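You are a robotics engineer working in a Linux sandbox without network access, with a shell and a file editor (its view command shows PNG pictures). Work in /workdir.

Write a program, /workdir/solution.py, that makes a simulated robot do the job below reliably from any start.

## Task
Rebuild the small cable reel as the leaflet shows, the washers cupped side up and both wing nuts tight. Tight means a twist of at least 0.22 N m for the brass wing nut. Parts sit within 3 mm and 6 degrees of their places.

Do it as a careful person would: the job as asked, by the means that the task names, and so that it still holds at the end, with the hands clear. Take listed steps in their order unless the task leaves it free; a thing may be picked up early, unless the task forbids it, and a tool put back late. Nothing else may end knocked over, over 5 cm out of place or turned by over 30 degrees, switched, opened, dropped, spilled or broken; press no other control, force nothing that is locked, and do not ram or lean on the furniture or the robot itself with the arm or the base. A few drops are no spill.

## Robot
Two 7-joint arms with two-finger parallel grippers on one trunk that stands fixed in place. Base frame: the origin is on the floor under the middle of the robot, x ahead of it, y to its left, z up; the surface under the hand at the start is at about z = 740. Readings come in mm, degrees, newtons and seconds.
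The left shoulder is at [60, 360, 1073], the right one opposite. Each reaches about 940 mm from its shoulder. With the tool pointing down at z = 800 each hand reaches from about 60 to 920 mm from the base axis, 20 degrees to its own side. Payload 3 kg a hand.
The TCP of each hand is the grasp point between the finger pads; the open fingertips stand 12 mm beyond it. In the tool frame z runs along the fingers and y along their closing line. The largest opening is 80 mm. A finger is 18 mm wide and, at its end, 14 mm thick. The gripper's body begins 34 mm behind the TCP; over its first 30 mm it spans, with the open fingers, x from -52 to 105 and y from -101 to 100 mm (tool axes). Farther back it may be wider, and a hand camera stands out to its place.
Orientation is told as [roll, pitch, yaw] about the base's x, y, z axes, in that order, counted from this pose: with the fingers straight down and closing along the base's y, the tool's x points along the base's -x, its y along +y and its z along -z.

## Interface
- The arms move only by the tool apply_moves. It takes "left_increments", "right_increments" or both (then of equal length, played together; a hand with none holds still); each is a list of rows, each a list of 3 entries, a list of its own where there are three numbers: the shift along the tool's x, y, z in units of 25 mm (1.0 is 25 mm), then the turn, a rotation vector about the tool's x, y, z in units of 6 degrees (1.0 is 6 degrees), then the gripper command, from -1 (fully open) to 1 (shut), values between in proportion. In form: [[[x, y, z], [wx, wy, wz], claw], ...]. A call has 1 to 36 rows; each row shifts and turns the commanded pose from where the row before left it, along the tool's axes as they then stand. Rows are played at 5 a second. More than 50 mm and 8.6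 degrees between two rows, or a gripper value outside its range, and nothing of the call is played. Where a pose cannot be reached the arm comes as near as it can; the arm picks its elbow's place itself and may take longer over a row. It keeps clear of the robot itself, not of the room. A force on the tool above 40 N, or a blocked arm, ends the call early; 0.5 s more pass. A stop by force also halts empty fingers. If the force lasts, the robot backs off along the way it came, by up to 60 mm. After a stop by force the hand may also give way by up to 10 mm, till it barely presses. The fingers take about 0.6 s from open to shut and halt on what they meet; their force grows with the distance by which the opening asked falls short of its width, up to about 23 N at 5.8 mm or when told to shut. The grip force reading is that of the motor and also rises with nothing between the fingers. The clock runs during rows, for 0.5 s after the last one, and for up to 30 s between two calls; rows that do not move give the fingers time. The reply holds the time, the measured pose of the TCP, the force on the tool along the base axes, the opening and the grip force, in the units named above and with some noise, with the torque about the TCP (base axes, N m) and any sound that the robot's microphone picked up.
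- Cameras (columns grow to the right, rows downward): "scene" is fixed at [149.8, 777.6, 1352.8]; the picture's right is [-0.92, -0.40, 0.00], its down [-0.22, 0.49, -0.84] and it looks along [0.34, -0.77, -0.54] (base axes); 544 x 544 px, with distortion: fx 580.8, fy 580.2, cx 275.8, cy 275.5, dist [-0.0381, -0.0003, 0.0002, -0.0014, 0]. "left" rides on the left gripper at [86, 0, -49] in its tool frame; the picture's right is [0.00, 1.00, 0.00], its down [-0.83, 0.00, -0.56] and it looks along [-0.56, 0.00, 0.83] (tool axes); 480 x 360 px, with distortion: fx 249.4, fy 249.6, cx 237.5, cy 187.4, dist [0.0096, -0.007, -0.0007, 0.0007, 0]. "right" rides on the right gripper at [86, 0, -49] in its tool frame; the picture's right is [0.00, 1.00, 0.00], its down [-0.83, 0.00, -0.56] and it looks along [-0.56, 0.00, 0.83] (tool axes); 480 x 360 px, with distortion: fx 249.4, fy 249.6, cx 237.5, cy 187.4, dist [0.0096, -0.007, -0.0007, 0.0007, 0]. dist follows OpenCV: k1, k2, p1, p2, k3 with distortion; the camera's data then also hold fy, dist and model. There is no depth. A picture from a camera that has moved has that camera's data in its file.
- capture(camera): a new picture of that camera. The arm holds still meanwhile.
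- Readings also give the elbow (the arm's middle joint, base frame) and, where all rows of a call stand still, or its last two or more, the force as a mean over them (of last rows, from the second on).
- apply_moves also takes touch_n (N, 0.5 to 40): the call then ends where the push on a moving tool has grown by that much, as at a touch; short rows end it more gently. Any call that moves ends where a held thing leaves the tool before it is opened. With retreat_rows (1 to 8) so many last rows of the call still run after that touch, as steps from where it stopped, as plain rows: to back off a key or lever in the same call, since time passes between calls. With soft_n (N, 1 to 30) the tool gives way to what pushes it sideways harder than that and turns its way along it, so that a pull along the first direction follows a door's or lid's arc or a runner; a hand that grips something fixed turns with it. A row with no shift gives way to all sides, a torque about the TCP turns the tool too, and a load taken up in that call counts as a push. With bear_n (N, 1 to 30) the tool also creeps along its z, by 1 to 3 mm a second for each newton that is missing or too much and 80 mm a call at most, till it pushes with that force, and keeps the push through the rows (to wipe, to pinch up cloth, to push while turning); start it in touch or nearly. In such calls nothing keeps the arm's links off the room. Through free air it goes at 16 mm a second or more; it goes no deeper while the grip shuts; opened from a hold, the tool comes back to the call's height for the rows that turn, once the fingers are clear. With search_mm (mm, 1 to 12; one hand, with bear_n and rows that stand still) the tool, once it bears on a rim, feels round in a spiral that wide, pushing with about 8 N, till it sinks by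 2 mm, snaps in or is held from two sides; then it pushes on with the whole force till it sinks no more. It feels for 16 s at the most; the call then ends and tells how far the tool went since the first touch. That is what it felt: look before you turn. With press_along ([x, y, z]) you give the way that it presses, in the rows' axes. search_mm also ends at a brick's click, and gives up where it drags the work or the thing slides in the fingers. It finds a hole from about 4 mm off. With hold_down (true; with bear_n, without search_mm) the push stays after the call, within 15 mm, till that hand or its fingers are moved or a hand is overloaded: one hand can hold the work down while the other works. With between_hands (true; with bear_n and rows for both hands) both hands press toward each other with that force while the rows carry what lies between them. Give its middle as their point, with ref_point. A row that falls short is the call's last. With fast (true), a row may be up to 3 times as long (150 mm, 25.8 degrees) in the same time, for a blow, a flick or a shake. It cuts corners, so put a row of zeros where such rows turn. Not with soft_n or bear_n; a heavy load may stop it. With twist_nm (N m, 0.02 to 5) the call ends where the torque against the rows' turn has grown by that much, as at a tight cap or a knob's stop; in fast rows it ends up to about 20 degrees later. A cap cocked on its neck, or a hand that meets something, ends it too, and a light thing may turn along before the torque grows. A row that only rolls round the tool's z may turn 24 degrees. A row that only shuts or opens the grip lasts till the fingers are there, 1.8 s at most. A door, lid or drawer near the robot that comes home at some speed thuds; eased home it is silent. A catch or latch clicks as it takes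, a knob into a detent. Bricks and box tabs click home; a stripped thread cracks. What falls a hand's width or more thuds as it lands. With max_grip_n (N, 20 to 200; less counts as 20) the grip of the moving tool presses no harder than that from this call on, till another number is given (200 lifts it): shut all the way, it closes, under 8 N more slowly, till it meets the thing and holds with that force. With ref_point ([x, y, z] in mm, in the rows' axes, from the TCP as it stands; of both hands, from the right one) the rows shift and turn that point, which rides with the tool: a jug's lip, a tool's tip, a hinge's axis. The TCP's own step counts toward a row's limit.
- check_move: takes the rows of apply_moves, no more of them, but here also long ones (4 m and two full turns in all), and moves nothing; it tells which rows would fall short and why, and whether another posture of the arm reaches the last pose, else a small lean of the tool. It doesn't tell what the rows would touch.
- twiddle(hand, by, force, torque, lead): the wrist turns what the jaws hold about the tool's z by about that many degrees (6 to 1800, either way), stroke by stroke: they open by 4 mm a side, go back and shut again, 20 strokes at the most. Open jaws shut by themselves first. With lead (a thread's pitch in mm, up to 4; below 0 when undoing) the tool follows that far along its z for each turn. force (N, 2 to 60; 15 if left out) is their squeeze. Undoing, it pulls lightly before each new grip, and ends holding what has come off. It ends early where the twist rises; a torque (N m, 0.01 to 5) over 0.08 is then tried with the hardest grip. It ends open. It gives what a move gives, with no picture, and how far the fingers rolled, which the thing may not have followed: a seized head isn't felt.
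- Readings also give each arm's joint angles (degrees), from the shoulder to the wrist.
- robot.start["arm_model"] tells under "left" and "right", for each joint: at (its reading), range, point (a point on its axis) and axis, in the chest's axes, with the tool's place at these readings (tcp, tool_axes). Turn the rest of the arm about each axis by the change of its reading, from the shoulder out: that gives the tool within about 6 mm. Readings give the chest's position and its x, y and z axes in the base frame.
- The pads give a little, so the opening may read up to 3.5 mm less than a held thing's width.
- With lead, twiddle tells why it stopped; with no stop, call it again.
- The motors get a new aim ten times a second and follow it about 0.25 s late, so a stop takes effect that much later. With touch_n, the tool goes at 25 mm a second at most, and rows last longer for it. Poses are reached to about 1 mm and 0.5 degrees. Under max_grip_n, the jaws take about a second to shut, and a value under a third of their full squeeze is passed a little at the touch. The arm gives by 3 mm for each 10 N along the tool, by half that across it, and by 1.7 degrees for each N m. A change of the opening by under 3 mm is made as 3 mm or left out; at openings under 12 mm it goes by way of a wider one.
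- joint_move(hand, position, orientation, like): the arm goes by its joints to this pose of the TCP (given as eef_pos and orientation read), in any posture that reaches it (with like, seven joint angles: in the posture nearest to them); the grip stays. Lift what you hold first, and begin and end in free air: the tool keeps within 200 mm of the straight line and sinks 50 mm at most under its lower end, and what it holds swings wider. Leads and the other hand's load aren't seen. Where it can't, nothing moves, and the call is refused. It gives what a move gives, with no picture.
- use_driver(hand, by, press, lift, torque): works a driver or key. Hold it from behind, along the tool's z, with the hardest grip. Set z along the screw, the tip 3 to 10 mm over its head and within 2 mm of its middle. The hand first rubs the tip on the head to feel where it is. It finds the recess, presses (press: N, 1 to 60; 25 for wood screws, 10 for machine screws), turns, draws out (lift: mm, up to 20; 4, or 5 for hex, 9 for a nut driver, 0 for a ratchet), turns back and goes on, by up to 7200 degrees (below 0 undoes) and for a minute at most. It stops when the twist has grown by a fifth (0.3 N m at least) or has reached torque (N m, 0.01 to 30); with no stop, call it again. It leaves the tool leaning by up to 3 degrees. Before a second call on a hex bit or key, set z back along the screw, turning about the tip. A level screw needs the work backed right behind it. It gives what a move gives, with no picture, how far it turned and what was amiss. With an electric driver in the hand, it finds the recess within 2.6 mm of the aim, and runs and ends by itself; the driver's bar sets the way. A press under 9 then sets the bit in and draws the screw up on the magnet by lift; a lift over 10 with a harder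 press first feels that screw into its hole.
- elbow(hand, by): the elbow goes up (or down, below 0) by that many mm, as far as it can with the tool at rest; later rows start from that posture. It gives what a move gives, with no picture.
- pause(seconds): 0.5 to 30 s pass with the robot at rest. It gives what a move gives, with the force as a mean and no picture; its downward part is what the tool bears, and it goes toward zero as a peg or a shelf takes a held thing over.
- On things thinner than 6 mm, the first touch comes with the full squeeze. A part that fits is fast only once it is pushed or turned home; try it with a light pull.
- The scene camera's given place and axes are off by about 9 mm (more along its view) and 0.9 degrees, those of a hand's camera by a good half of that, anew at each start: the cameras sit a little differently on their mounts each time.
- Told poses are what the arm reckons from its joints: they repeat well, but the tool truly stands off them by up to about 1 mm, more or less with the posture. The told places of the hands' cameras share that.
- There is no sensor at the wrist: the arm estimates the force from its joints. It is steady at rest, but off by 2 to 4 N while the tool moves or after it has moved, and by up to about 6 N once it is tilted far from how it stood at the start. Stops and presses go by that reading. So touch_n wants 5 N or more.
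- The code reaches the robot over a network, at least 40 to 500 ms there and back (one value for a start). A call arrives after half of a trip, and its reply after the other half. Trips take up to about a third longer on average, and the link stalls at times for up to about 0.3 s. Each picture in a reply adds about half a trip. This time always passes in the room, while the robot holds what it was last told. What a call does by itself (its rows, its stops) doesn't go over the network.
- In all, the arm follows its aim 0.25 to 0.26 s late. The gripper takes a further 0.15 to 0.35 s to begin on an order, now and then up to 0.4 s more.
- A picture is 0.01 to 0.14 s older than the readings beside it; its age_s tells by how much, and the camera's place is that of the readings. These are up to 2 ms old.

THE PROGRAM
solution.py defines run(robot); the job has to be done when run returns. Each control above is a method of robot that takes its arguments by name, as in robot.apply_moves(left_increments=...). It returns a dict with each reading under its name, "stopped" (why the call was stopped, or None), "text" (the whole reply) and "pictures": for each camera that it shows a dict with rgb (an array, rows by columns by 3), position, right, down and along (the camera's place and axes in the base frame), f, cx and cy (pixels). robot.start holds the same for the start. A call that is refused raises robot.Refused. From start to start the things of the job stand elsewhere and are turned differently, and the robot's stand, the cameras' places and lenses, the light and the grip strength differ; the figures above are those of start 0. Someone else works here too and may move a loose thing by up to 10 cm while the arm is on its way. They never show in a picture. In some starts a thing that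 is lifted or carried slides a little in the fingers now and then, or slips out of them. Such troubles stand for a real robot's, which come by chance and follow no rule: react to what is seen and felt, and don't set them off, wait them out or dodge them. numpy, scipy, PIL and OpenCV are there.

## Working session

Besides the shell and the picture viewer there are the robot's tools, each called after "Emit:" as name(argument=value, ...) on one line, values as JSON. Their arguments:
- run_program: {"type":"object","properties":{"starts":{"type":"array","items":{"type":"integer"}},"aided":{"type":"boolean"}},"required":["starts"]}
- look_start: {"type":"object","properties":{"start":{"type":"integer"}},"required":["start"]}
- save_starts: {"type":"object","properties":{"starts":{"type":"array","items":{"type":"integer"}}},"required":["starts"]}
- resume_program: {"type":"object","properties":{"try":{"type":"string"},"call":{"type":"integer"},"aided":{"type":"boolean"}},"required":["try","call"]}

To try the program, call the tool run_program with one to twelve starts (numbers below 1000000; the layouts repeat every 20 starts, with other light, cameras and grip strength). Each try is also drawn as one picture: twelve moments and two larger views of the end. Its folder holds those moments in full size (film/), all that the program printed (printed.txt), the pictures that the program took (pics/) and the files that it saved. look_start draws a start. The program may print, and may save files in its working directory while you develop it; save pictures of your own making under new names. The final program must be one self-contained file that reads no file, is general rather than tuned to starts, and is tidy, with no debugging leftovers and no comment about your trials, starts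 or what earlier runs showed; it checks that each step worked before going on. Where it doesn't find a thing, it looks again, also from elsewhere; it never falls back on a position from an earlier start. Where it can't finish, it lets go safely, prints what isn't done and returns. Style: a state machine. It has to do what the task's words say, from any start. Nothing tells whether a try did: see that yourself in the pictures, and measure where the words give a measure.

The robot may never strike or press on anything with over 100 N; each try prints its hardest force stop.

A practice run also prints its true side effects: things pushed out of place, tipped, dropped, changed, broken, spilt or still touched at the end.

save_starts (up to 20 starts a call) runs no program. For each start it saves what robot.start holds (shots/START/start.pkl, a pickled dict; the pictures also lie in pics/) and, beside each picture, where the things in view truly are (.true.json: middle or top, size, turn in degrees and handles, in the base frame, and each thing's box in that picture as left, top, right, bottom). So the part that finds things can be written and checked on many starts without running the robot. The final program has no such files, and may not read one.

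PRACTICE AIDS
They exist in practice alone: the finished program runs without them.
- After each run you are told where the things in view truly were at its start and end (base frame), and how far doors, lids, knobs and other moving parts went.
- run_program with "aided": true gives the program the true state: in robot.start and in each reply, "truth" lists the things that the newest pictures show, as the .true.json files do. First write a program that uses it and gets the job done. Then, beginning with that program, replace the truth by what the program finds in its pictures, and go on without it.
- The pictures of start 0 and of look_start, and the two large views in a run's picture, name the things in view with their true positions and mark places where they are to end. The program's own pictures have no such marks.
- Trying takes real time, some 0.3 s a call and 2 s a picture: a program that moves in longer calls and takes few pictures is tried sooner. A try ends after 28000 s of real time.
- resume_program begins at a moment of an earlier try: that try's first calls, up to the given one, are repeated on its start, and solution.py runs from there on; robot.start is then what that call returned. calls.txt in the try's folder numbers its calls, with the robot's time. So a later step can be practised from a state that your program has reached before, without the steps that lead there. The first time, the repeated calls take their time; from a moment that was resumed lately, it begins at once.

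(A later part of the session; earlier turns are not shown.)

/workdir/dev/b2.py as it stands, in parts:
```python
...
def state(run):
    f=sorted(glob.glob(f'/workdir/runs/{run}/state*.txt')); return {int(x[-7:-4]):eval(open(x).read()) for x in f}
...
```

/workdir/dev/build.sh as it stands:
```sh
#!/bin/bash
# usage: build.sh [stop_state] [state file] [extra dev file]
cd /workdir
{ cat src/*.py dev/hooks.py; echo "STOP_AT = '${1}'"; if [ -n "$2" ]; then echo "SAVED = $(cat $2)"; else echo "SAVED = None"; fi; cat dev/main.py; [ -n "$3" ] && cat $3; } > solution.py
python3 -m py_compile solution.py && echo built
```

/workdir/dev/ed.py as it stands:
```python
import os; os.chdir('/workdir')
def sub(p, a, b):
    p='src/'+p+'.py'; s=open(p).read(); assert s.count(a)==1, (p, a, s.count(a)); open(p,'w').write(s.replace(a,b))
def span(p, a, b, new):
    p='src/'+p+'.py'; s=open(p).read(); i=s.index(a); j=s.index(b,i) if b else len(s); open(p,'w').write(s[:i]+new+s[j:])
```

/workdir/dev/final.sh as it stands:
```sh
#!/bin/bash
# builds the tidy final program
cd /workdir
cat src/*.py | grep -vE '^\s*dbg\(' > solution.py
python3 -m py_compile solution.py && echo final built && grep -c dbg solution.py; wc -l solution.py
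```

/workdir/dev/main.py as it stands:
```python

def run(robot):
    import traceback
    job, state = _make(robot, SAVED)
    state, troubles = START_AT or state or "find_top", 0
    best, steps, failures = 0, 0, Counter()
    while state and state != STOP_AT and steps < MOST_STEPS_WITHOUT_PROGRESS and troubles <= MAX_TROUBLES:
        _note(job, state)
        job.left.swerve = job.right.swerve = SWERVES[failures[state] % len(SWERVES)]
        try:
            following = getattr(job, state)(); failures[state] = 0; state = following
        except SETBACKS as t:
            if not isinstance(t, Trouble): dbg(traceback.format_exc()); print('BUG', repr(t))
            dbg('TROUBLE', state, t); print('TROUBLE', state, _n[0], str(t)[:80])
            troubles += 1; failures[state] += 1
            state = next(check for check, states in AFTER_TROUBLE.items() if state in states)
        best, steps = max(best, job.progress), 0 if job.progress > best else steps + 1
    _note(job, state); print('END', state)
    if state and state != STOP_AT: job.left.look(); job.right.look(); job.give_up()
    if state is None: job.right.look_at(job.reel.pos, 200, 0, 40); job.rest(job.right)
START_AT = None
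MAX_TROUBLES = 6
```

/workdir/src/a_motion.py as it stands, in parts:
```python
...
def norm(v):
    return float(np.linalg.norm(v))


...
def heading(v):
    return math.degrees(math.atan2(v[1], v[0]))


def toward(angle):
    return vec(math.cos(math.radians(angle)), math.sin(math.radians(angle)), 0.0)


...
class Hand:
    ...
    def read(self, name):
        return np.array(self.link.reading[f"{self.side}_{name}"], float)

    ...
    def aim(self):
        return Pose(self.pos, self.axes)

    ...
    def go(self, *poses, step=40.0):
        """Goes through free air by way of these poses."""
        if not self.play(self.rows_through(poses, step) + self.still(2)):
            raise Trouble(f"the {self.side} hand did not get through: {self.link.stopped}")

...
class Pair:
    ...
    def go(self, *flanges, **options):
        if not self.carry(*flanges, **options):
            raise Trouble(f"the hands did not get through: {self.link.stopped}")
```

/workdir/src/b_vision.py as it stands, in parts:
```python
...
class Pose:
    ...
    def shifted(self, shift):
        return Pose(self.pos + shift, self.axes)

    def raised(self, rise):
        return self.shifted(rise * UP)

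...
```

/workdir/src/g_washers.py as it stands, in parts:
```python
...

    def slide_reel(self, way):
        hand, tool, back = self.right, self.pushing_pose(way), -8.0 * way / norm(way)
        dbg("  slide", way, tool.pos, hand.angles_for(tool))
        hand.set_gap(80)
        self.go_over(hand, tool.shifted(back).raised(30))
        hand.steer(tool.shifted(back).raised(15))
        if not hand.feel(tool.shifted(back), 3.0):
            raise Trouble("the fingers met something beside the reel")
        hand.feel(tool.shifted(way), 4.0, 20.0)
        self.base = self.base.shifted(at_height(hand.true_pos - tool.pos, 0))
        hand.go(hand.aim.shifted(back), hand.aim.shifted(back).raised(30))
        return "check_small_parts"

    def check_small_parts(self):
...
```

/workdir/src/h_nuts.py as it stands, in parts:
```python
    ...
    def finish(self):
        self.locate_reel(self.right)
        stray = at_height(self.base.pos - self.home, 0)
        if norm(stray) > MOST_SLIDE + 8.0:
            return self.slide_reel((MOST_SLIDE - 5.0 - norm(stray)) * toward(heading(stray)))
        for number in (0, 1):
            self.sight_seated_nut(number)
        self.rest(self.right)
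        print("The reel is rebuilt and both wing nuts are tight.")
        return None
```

```bash
cd /workdir; grep -n "slip into" -B45 runs/063_start113/log.txt | cut -c1-210 | tail -50
```

```text
428-      >> stopped in row 3 (right hand): the force on the tool changed by as much as was asked; the commanded pose now lies on the row's line, as far along as the tool got
429-  off [0.29 1.53 9.25]
430-   #235 t442.5 apply r n3 p[509.4,43.0,881.0] o[0.6,1.1,55.2] F[1.2,2.3,-1.2] T[-0.18,0.17,-0.02] g33.8/32.8 j[43,25,-2,115,1,42,-14] e[212,-220,1326] 
431-   #236 t443.9 apply r n3 p[509.7,43.3,880.8] o[0.6,1.6,54.7] F[0.6,1.9,-1.3] T[-0.18,0.07,-0.04] g33.8/33.1 j[43,25,-2,114,1,43,-14] e[212,-219,1325] 
432-   #237 t445.9 apply r n10 p[509.2,43.6,876.4] o[0.6,1.2,54.7] F[0.6,1.3,-0.5] T[-0.14,0.1,0.13] g33.8/32.8 j[43,25,-2,114,1,42,-14] e[213,-218,1324] {'touch_n': 5.0}
433-      >> stopped in row 6 (right hand): the force on the tool changed by as much as was asked; the commanded pose now lies on the row's line, as far along as the tool got
434-   #238 t447.2 apply r n7 p[509.3,43.6,876.3] o[0.6,1.2,54.7] F[0.7,1.5,-1.2] T[-0.08,0.14,0.14] g33.8/33.2 j[43,25,-1,114,1,42,-14] e[213,-218,1324] {'touch_n': 5.0}
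435-      >> stopped in row 3 (right hand): the force on the tool changed by as much as was asked; the commanded pose now lies on the row's line, as far along as the tool got
436-  off [0.29 1.73 9.35]
437-   #239 t448.5 apply r n3 p[509.3,43.7,881.0] o[0.6,1.1,54.7] F[-0.2,0.6,-1.0] T[-0.09,0.02,-0.11] g33.8/32.9 j[43,25,-1,114,1,42,-14] e[212,-220,1326] 
438-   #240 t449.9 apply r n3 p[507.7,43.6,880.8] o[0.1,1.2,55.2] F[0.2,0.9,-1.1] T[0.04,0.06,0.03] g33.8/33.3 j[44,24,-2,115,1,42,-14] e[211,-220,1326] 
439-   #241 t451.8 apply r n10 p[508.5,43.1,875.9] o[0.1,1.2,55.2] F[1.3,1.7,-1.0] T[-0.19,0.17,0.14] g33.8/33.0 j[44,25,-2,115,1,42,-14] e[213,-218,1325] {'touch_n': 5.0}
440-      >> stopped in row 6 (right hand): the force on the tool changed by as much as was asked; the commanded pose now lies on the row's line, as far along as the tool got
441-   #242 t453.3 apply r n6 p[508.0,42.7,875.2] o[0.3,1.4,55.2] F[0.6,1.4,-1.9] T[-0.12,0.06,0.01] g33.8/32.4 j[43,25,-1,115,1,42,-14] e[213,-218,1324] {'touch_n': 5.0}
442-      >> stopped in row 4 (right hand): the force on the tool changed by as much as was asked; the commanded pose now lies on the row's line, as far along as the tool got
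443-  off [-1.01  0.83  8.25]
444-   #243 t454.6 apply r n3 p[508.2,42.5,881.2] o[0.3,1.4,55.2] F[0.8,1.8,-1.9] T[-0.12,0.17,-0.04] g33.8/31.9 j[43,24,-1,115,1,42,-14] e[211,-220,1327] 
445-   #244 t455.9 apply r n3 p[506.6,42.4,881.2] o[0.8,1.3,54.7] F[0.5,1.8,-1.6] T[-0.05,0.14,-0.03] g33.8/32.0 j[43,24,-1,115,1,42,-14] e[211,-221,1327] 
446-   #245 t458.1 apply r n10 p[507.9,41.8,874.4] o[0.5,1.2,55.0] F[0.6,2.9,-0.1] T[-0.22,0.14,0.1] g33.8/32.7 j[43,25,-1,115,1,41,-14] e[214,-219,1324] {'touch_n': 5.0}
447-      >> stopped in row 7 (right hand): the force on the tool changed by as much as was asked; the commanded pose now lies on the row's line, as far along as the tool got
448-   #246 t459.4 apply r n5 p[507.9,41.8,874.4] o[0.5,1.2,55.0] F[0.6,2.5,-0.1] T[-0.24,0.13,0.08] g33.8/33.2 j[43,25,-1,115,1,41,-14] e[214,-219,1324] {'touch_n': 5.0}
449-      >> stopped in row 3 (right hand): the force on the tool changed by as much as was asked; the commanded pose now lies on the row's line, as far along as the tool got
450-  off [-1.11 -0.07  7.45]
451-   #247 t460.7 apply r n3 p[507.8,41.9,881.2] o[0.5,1.2,55.0] F[0.4,1.7,-0.2] T[-0.09,0.07,0.0] g33.8/32.3 j[43,24,-1,115,1,42,-14] e[211,-221,1327] 
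452-   #248 t462.1 apply r n3 p[507.1,41.2,881.2] o[0.5,1.2,55.0] F[0.5,1.6,0.0] T[-0.03,0.07,0.02] g33.8/32.6 j[43,24,-1,115,1,42,-14] e[211,-222,1328] 
453-   #249 t463.6 apply r n10 p[507.9,41.5,879.8] o[0.5,1.2,55.0] F[0.5,1.5,0.6] T[0.02,0.05,0.12] g33.8/32.4 j[43,24,-1,115,1,42,-14] e[212,-221,1327] {'touch_n': 5.0}
454-      >> stopped in row 4 (right hand): the force on the tool changed by as much as was asked; the commanded pose now lies on the row's line, as far along as the tool got
455-   #250 t465.0 apply r n9 p[507.7,41.6,879.7] o[0.5,0.9,55.0] F[0.3,1.5,-0.2] T[-0.02,0.09,0.12] g33.8/32.8 j[43,24,-1,115,1,41,-14] e[211,-222,1327] {'touch_n': 5.0}
456-      >> stopped in row 4 (right hand): the force on the tool changed by as much as was asked; the commanded pose now lies on the row's line, as far along as the tool got
457-  off [-1.31 -0.27 12.75]
458-   #251 t466.4 apply r n3 p[507.3,40.9,881.5] o[0.5,0.9,55.0] F[-0.6,0.8,-1.2] T[0.06,-0.02,0.11] g33.8/32.6 j[43,24,-1,116,1,42,-14] e[211,-222,1328] 
459-   #252 t467.7 apply r n3 p[508.9,39.6,880.7] o[0.0,1.5,55.0] F[-0.5,0.7,-0.7] T[-0.11,-0.02,0.19] g33.8/32.4 j[43,24,-1,115,0,42,-13] e[211,-221,1327] 
460-   #253 t469.2 apply r n10 p[509.6,40.5,880.3] o[0.0,1.3,55.0] F[-0.3,0.7,-0.3] T[0.05,0.09,0.07] g33.8/32.0 j[43,24,-1,115,0,42,-13] e[212,-221,1327] {'touch_n': 5.0}
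461-      >> stopped in row 4 (right hand): the force on the tool changed by as much as was asked; the commanded pose now lies on the row's line, as far along as the tool got
462-   #254 t470.6 apply r n9 p[509.6,40.4,880.3] o[0.5,1.2,55.0] F[-0.1,0.9,0.0] T[-0.03,0.04,0.03] g33.8/32.4 j[43,24,-1,115,1,42,-14] e[212,-222,1327] {'touch_n': 5.0}
463-      >> stopped in row 3 (right hand): the force on the tool changed by as much as was asked; the commanded pose now lies on the row's line, as far along as the tool got
464-  off [ 0.59 -1.47 13.35]
465-   #255 t471.9 apply r n3 p[509.2,40.5,880.8] o[0.5,1.2,55.0] F[-0.4,1.1,-0.7] T[-0.08,-0.03,0.01] g33.8/32.7 j[43,24,-1,115,1,42,-14] e[212,-222,1327] 
466-   #256 t473.2 apply r n3 p[510.0,40.0,881.0] o[0.5,1.2,55.0] F[-0.6,0.9,-0.9] T[-0.05,-0.05,0.01] g33.8/32.9 j[42,24,-1,115,1,42,-14] e[212,-222,1327] 
467-   #257 t474.8 apply r n10 p[510.4,40.8,879.6] o[0.5,1.2,55.0] F[0.6,1.7,-0.5] T[-0.04,0.12,0.09] g33.8/32.2 j[42,25,-1,115,1,42,-14] e[213,-221,1326] {'touch_n': 5.0}
468-      >> stopped in row 4 (right hand): the force on the tool changed by as much as was asked; the commanded pose now lies on the row's line, as far along as the tool got
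469-   #258 t476.3 apply r n9 p[510.0,40.6,879.8] o[0.5,1.2,55.0] F[1.1,2.4,0.3] T[-0.03,0.02,0.07] g33.8/32.2 j[42,25,-1,115,1,42,-14] e[213,-222,1326] {'touch_n': 5.0}
470-      >> stopped in row 4 (right hand): the force on the tool changed by as much as was asked; the commanded pose now lies on the row's line, as far along as the tool got
471-  off [ 0.99 -1.27 12.85]
472-   #259 t477.6 apply r n3 p[510.2,40.4,880.5] o[0.5,1.2,55.0] F[0.1,1.0,-0.9] T[-0.03,-0.02,0.04] g33.8/32.2 j[42,24,-1,115,1,42,-14] e[213,-222,1326] 
473:TROUBLE set_washer the part does not slip into its place
```

```bash
cd /workdir; ls runs/062_start112 | head -20; grep -l "truly" -r runs/062_start112 runs/064_start110 2>/dev/null | head; cat runs/062_start112/printed.txt | head; ls runs/062_start112/film | head -20; ls runs/062_start112/pics | tail -5
```

```text
calls.txt
film
film.png
pics
printed.txt
solution.py
set_stave: the left hand did not get through: stopped in row 16 (left hand): the held thing left the tool; the commanded pose is now the measured one
The reel is rebuilt and both wing nuts are tight.
00_0s.png
01_48s.png
02_104s.png
03_149s.png
04_210s.png
05_343s.png
06_477s.png
07_730s.png
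08_856s.png
09_1001s.png
10_1236s.png
11_1420s.png
929_right.png
931_right.json
931_right.png
933_right.json
933_right.png
```

```bash
cd /workdir; cat > /tmp/yaw.py <<'EOF'
import glob, re, math, os, ast
import numpy as np
for d in sorted(glob.glob('runs/0[4-6]*')):
    st=sorted(glob.glob(d+'/state*.txt'), key=lambda p:int(re.findall(r'state(\d+)',p)[0]))
    ys=[]
    for p in st:
        try: s=ast.literal_eval(open(p).read())
        except Exception as e: continue
        b=s['job'].get('base')
        if b: ys.append((s['state'], math.degrees(math.atan2(b[2][1][0],b[2][0][0])), np.array(b[1])))
    if ys and ys[-1][0] in ('finish',None,'tighten'):
        w=lambda a:(a+90)%180-90
        print(d, ys[0][0], ys[-1][0], round(w(ys[-1][1]-ys[0][1]),1), np.round(np.linalg.norm(ys[-1][2]-ys[0][2]),1), [(y[0][:6], round(w(y[1]-ys[0][1]))) for y in ys if y[0] in('set_top','find_washer','run_down','tighten','finish')])
EOF
python3 /tmp/yaw.py | cut -c1-250 | tail -50
```

```text
runs/042_start0 find_rack None -36.1 16.3 [('set_to', 0), ('find_w', 0), ('find_w', 0), ('run_do', 0), ('run_do', -6), ('tighte', -24), ('finish', -34)]
runs/042_start13 find_rack None -24.1 23.0 [('set_to', -1), ('find_w', 0), ('find_w', 1), ('run_do', 1), ('run_do', -8), ('tighte', -13), ('finish', -23)]
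runs/044_start10 find_rack None -6.5 50.8 [('set_to', 0), ('find_w', 0), ('find_w', 0), ('run_do', 0), ('run_do', -4), ('tighte', -4), ('finish', -5)]
runs/044_start14 find_rack None -9.4 3.4 [('set_to', 0), ('find_w', 0), ('find_w', 0), ('run_do', 0), ('run_do', -2), ('tighte', -4), ('finish', -9)]
runs/044_start16 find_rack None -12.1 5.5 [('set_to', -1), ('find_w', -1), ('find_w', -1), ('run_do', -1), ('run_do', -1), ('tighte', -7), ('finish', -12)]
runs/044_start3 find_rack None -8.2 12.1 [('set_to', 0), ('find_w', 0), ('find_w', -1), ('run_do', -1), ('run_do', -2), ('tighte', -7), ('finish', -8)]
runs/044_start8 find_rack None -9.4 15.7 [('set_to', 0), ('find_w', 0), ('find_w', 0), ('run_do', 0), ('run_do', 0), ('tighte', -8), ('finish', -9)]
runs/044_start9 find_rack None -8.0 9.3 [('set_to', 0), ('find_w', 1), ('find_w', 1), ('run_do', 1), ('run_do', -3), ('tighte', -5), ('finish', -7)]
runs/045_start1 find_rack None -7.7 14.2 [('set_to', -1), ('find_w', -1), ('find_w', -1), ('run_do', -1), ('run_do', -2), ('tighte', -7), ('finish', -7)]
runs/045_start10 find_rack None -5.8 35.0 [('set_to', 0), ('find_w', 0), ('find_w', -1), ('run_do', -1), ('run_do', -4), ('tighte', -6), ('finish', -6)]
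runs/045_start11 find_rack None -12.4 15.1 [('set_to', 0), ('find_w', -1), ('find_w', -1), ('run_do', -1), ('run_do', -5), ('run_do', -7), ('tighte', -10), ('finish', -12)]
runs/045_start16 find_rack None -12.8 12.7 [('set_to', 0), ('find_w', 0), ('find_w', 0), ('run_do', 0), ('run_do', -5), ('tighte', -5), ('finish', -12)]
runs/045_start17 find_rack None -15.7 9.5 [('set_to', 0), ('find_w', 0), ('find_w', 0), ('run_do', 0), ('run_do', -8), ('tighte', -11), ('finish', -16)]
runs/045_start7 find_rack None -5.0 8.2 [('set_to', 0), ('find_w', 0), ('find_w', 0), ('run_do', 0), ('run_do', -2), ('tighte', -5), ('finish', -5)]
runs/046_start5 run_down None -12.1 7.2 [('run_do', 0), ('run_do', 0), ('run_do', -2), ('tighte', -8), ('finish', -12)]
runs/047_start19 check_top None 3.5 15.1 [('set_to', 9), ('find_w', 9), ('find_w', 9), ('run_do', 9), ('run_do', 8), ('tighte', 4), ('finish', 4)]
runs/048_start40 find_rack None -2.7 17.8 [('set_to', 0), ('find_w', 0), ('find_w', 0), ('run_do', 0), ('run_do', 1), ('tighte', -2), ('finish', -3)]
runs/048_start42 find_rack None -8.7 6.8 [('set_to', 0), ('find_w', -1), ('find_w', -1), ('run_do', -1), ('run_do', -3), ('tighte', -8), ('finish', -9)]
runs/048_start43 find_rack None -15.0 20.2 [('set_to', 0), ('find_w', -1), ('find_w', 0), ('run_do', 0), ('run_do', -3), ('tighte', -14), ('finish', -15)]
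runs/048_start44 find_rack None -17.1 6.3 [('set_to', 1), ('find_w', 0), ('find_w', 0), ('run_do', 0), ('run_do', -4), ('tighte', -12), ('finish', -17)]
runs/048_start46 find_rack None -8.3 6.1 [('set_to', 0), ('find_w', -1), ('find_w', 0), ('run_do', -1), ('run_do', -2), ('tighte', -5), ('finish', -8)]
runs/048_start48 find_rack None -7.6 11.7 [('set_to', 0), ('find_w', 0), ('find_w', 0), ('run_do', 0), ('run_do', -3), ('tighte', -8), ('finish', -8)]
runs/048_start49 find_rack None -2.5 9.0 [('set_to', 0), ('find_w', 0), ('find_w', 0), ('run_do', 0), ('run_do', -2), ('run_do', -2), ('tighte', -3), ('finish', -2)]
runs/048_start52 find_rack None -6.6 14.2 [('set_to', 0), ('find_w', 1), ('find_w', 1), ('run_do', 1), ('run_do', 0), ('tighte', -6), ('finish', -7)]
runs/048_start53 find_rack None -7.3 13.2 [('set_to', 0), ('find_w', 0), ('find_w', 0), ('run_do', 0), ('run_do', -1), ('tighte', -7), ('finish', -7)]
runs/048_start55 find_rack None -7.7 6.9 [('set_to', 0), ('find_w', -1), ('find_w', 0), ('run_do', 0), ('run_do', -2), ('run_do', -3), ('tighte', -3), ('finish', -7)]
runs/048_start58 find_rack None -2.6 1.1 [('set_to', 0), ('find_w', 0), ('find_w', 0), ('run_do', 0), ('run_do', -1), ('tighte', -2), ('finish', -2)]
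runs/060_start103 find_rack None -7.4 6.6 [('set_to', 0), ('find_w', -1), ('find_w', 0), ('run_do', 0), ('run_do', -2), ('tighte', -7), ('finish', -8)]
runs/060_start107 find_rack None -13.0 7.5 [('set_to', 0), ('find_w', 0), ('find_w', 1), ('run_do', 1), ('run_do', -4), ('tighte', -6), ('finish', -12)]
runs/060_start110 find_rack None -5.0 38.2 [('set_to', 0), ('find_w', -1), ('find_w', -1), ('run_do', -1), ('run_do', -4), ('tighte', -4), ('finish', -5)]
runs/060_start111 find_rack None -14.9 7.8 [('set_to', 0), ('find_w', 1), ('find_w', 0), ('run_do', 1), ('run_do', -9), ('tighte', -11), ('finish', -14)]
runs/064_start110 take_washer None -27.2 24.9 [('find_w', -1), ('run_do', -1), ('run_do', -4), ('tighte', -17), ('finish', -22), ('tighte', -23), ('finish', -26)]
```

```bash
cd /workdir; cat > /tmp/e.py <<'EOF'
exec(open('dev/ed.py').read())
sub('g_washers','''    def slide_reel(self, way):
''','''    def slide_reel(self, way, following="check_small_parts"):
''')
sub('g_washers','''        hand.go(hand.aim.shifted(back), hand.aim.shifted(back).raised(30))
        return "check_small_parts"
''','''        hand.go(hand.aim.shifted(back), hand.aim.shifted(back).raised(30))
        return following
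''')
sub('h_nuts','''toward(heading(stray)))
        for number in (0, 1):''','''toward(heading(stray)), "finish")
        for number in (0, 1):''')
EOF
grep -c "following=" src/g_washers.py; grep -q "following=" src/g_washers.py || python3 /tmp/e.py; grep -n "slide_reel" src/*.py; dev/build.sh "" runs/064_start110/state836.txt
```

```text
0
src/g_washers.py:114:    def slide_reel(self, way, following="check_small_parts"):
src/g_washers.py:185:            return self.slide_reel(self.way_from(self.place))
src/h_nuts.py:86:            return self.slide_reel(self.way_from(nut.out(NUT_MIDDLE)))
src/h_nuts.py:294:            return self.slide_reel((MOST_SLIDE - 5.0 - norm(stray)) * toward(heading(stray)), "finish")
built
```

Emit:
resume_program(try="064_start110", call=836, aided=true)

```text
start 110: the program ran to its end; ended at 1458 s after 21 calls; force stops 0; side effects: none; picture: runs/065_start110/film.png
truly, at the start (base frame, mm): bolted reel flange middle [745.0, 25.0, 803.0], turned -67.0 degrees; reel stave middle [660.0, 376.0, 801.0], turned 14.0 degrees; reel stave middle [676.0, 310.0, 801.0], turned 14.0 degrees; reel stave middle [692.0, 244.0, 801.0], turned 14.0 degrees; reel stave middle [776.0, 404.0, 801.0], turned 14.0 degrees; reel stave middle [792.0, 338.0, 801.0], turned 14.0 degrees; reel stave middle [808.0, 272.0, 801.0], turned 14.0 degrees; loose reel flange middle [777.0, -260.0, 790.0], turned -90.0 degrees; cupped washer middle [620.0, -178.0, 761.0], turned -90.0 degrees; cupped washer middle [620.0, -230.0, 761.0], turned -90.0 degrees; brass wing nut middle [711.0, -376.0, 748.0], turned -149.0 degrees; brass wing nut middle [654.0, -353.0, 757.0], turned 107.0 degrees; flange board middle [732.0, -260.0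, 762.0], turned -90.0 degrees; stave board middle [734.0, 324.0, 750.0], turned -76.0 degrees
truly, at the end (base frame, mm): bolted reel flange middle [717.0, 39.0, 803.0], turned -91.0 degrees; reel stave middle [668.0, 68.0, 797.0], turned -31.0 degrees; reel stave middle [768.0, 66.0, 797.0], turned -151.0 degrees; reel stave middle [716.0, -19.0, 797.0], turned -91.0 degrees; reel stave middle [666.0, 11.0, 797.0], turned 29.0 degrees; reel stave middle [718.0, 96.0, 797.0], turned -91.0 degrees; reel stave middle [767.0, 9.0, 797.0], turned -31.0 degrees; loose reel flange middle [717.0, 39.0, 843.0], turned -91.0 degrees; cupped washer middle [717.0, 5.0, 851.0], turned -131.0 degrees; cupped washer middle [718.0, 73.0, 851.0], turned -137.0 degrees; brass wing nut middle [717.0, 5.0, 861.0], turned -56.0 degrees; brass wing nut middle [718.0, 73.0, 861.0], turned -100.0 degrees; flange board middle [731.0, -261.0, 762.0], turned -90.0 degrees; stave board middle [734.0, 324.0, 750.0], turned -76.0 degrees
The reel is rebuilt and both wing nuts are tight.
END None
```

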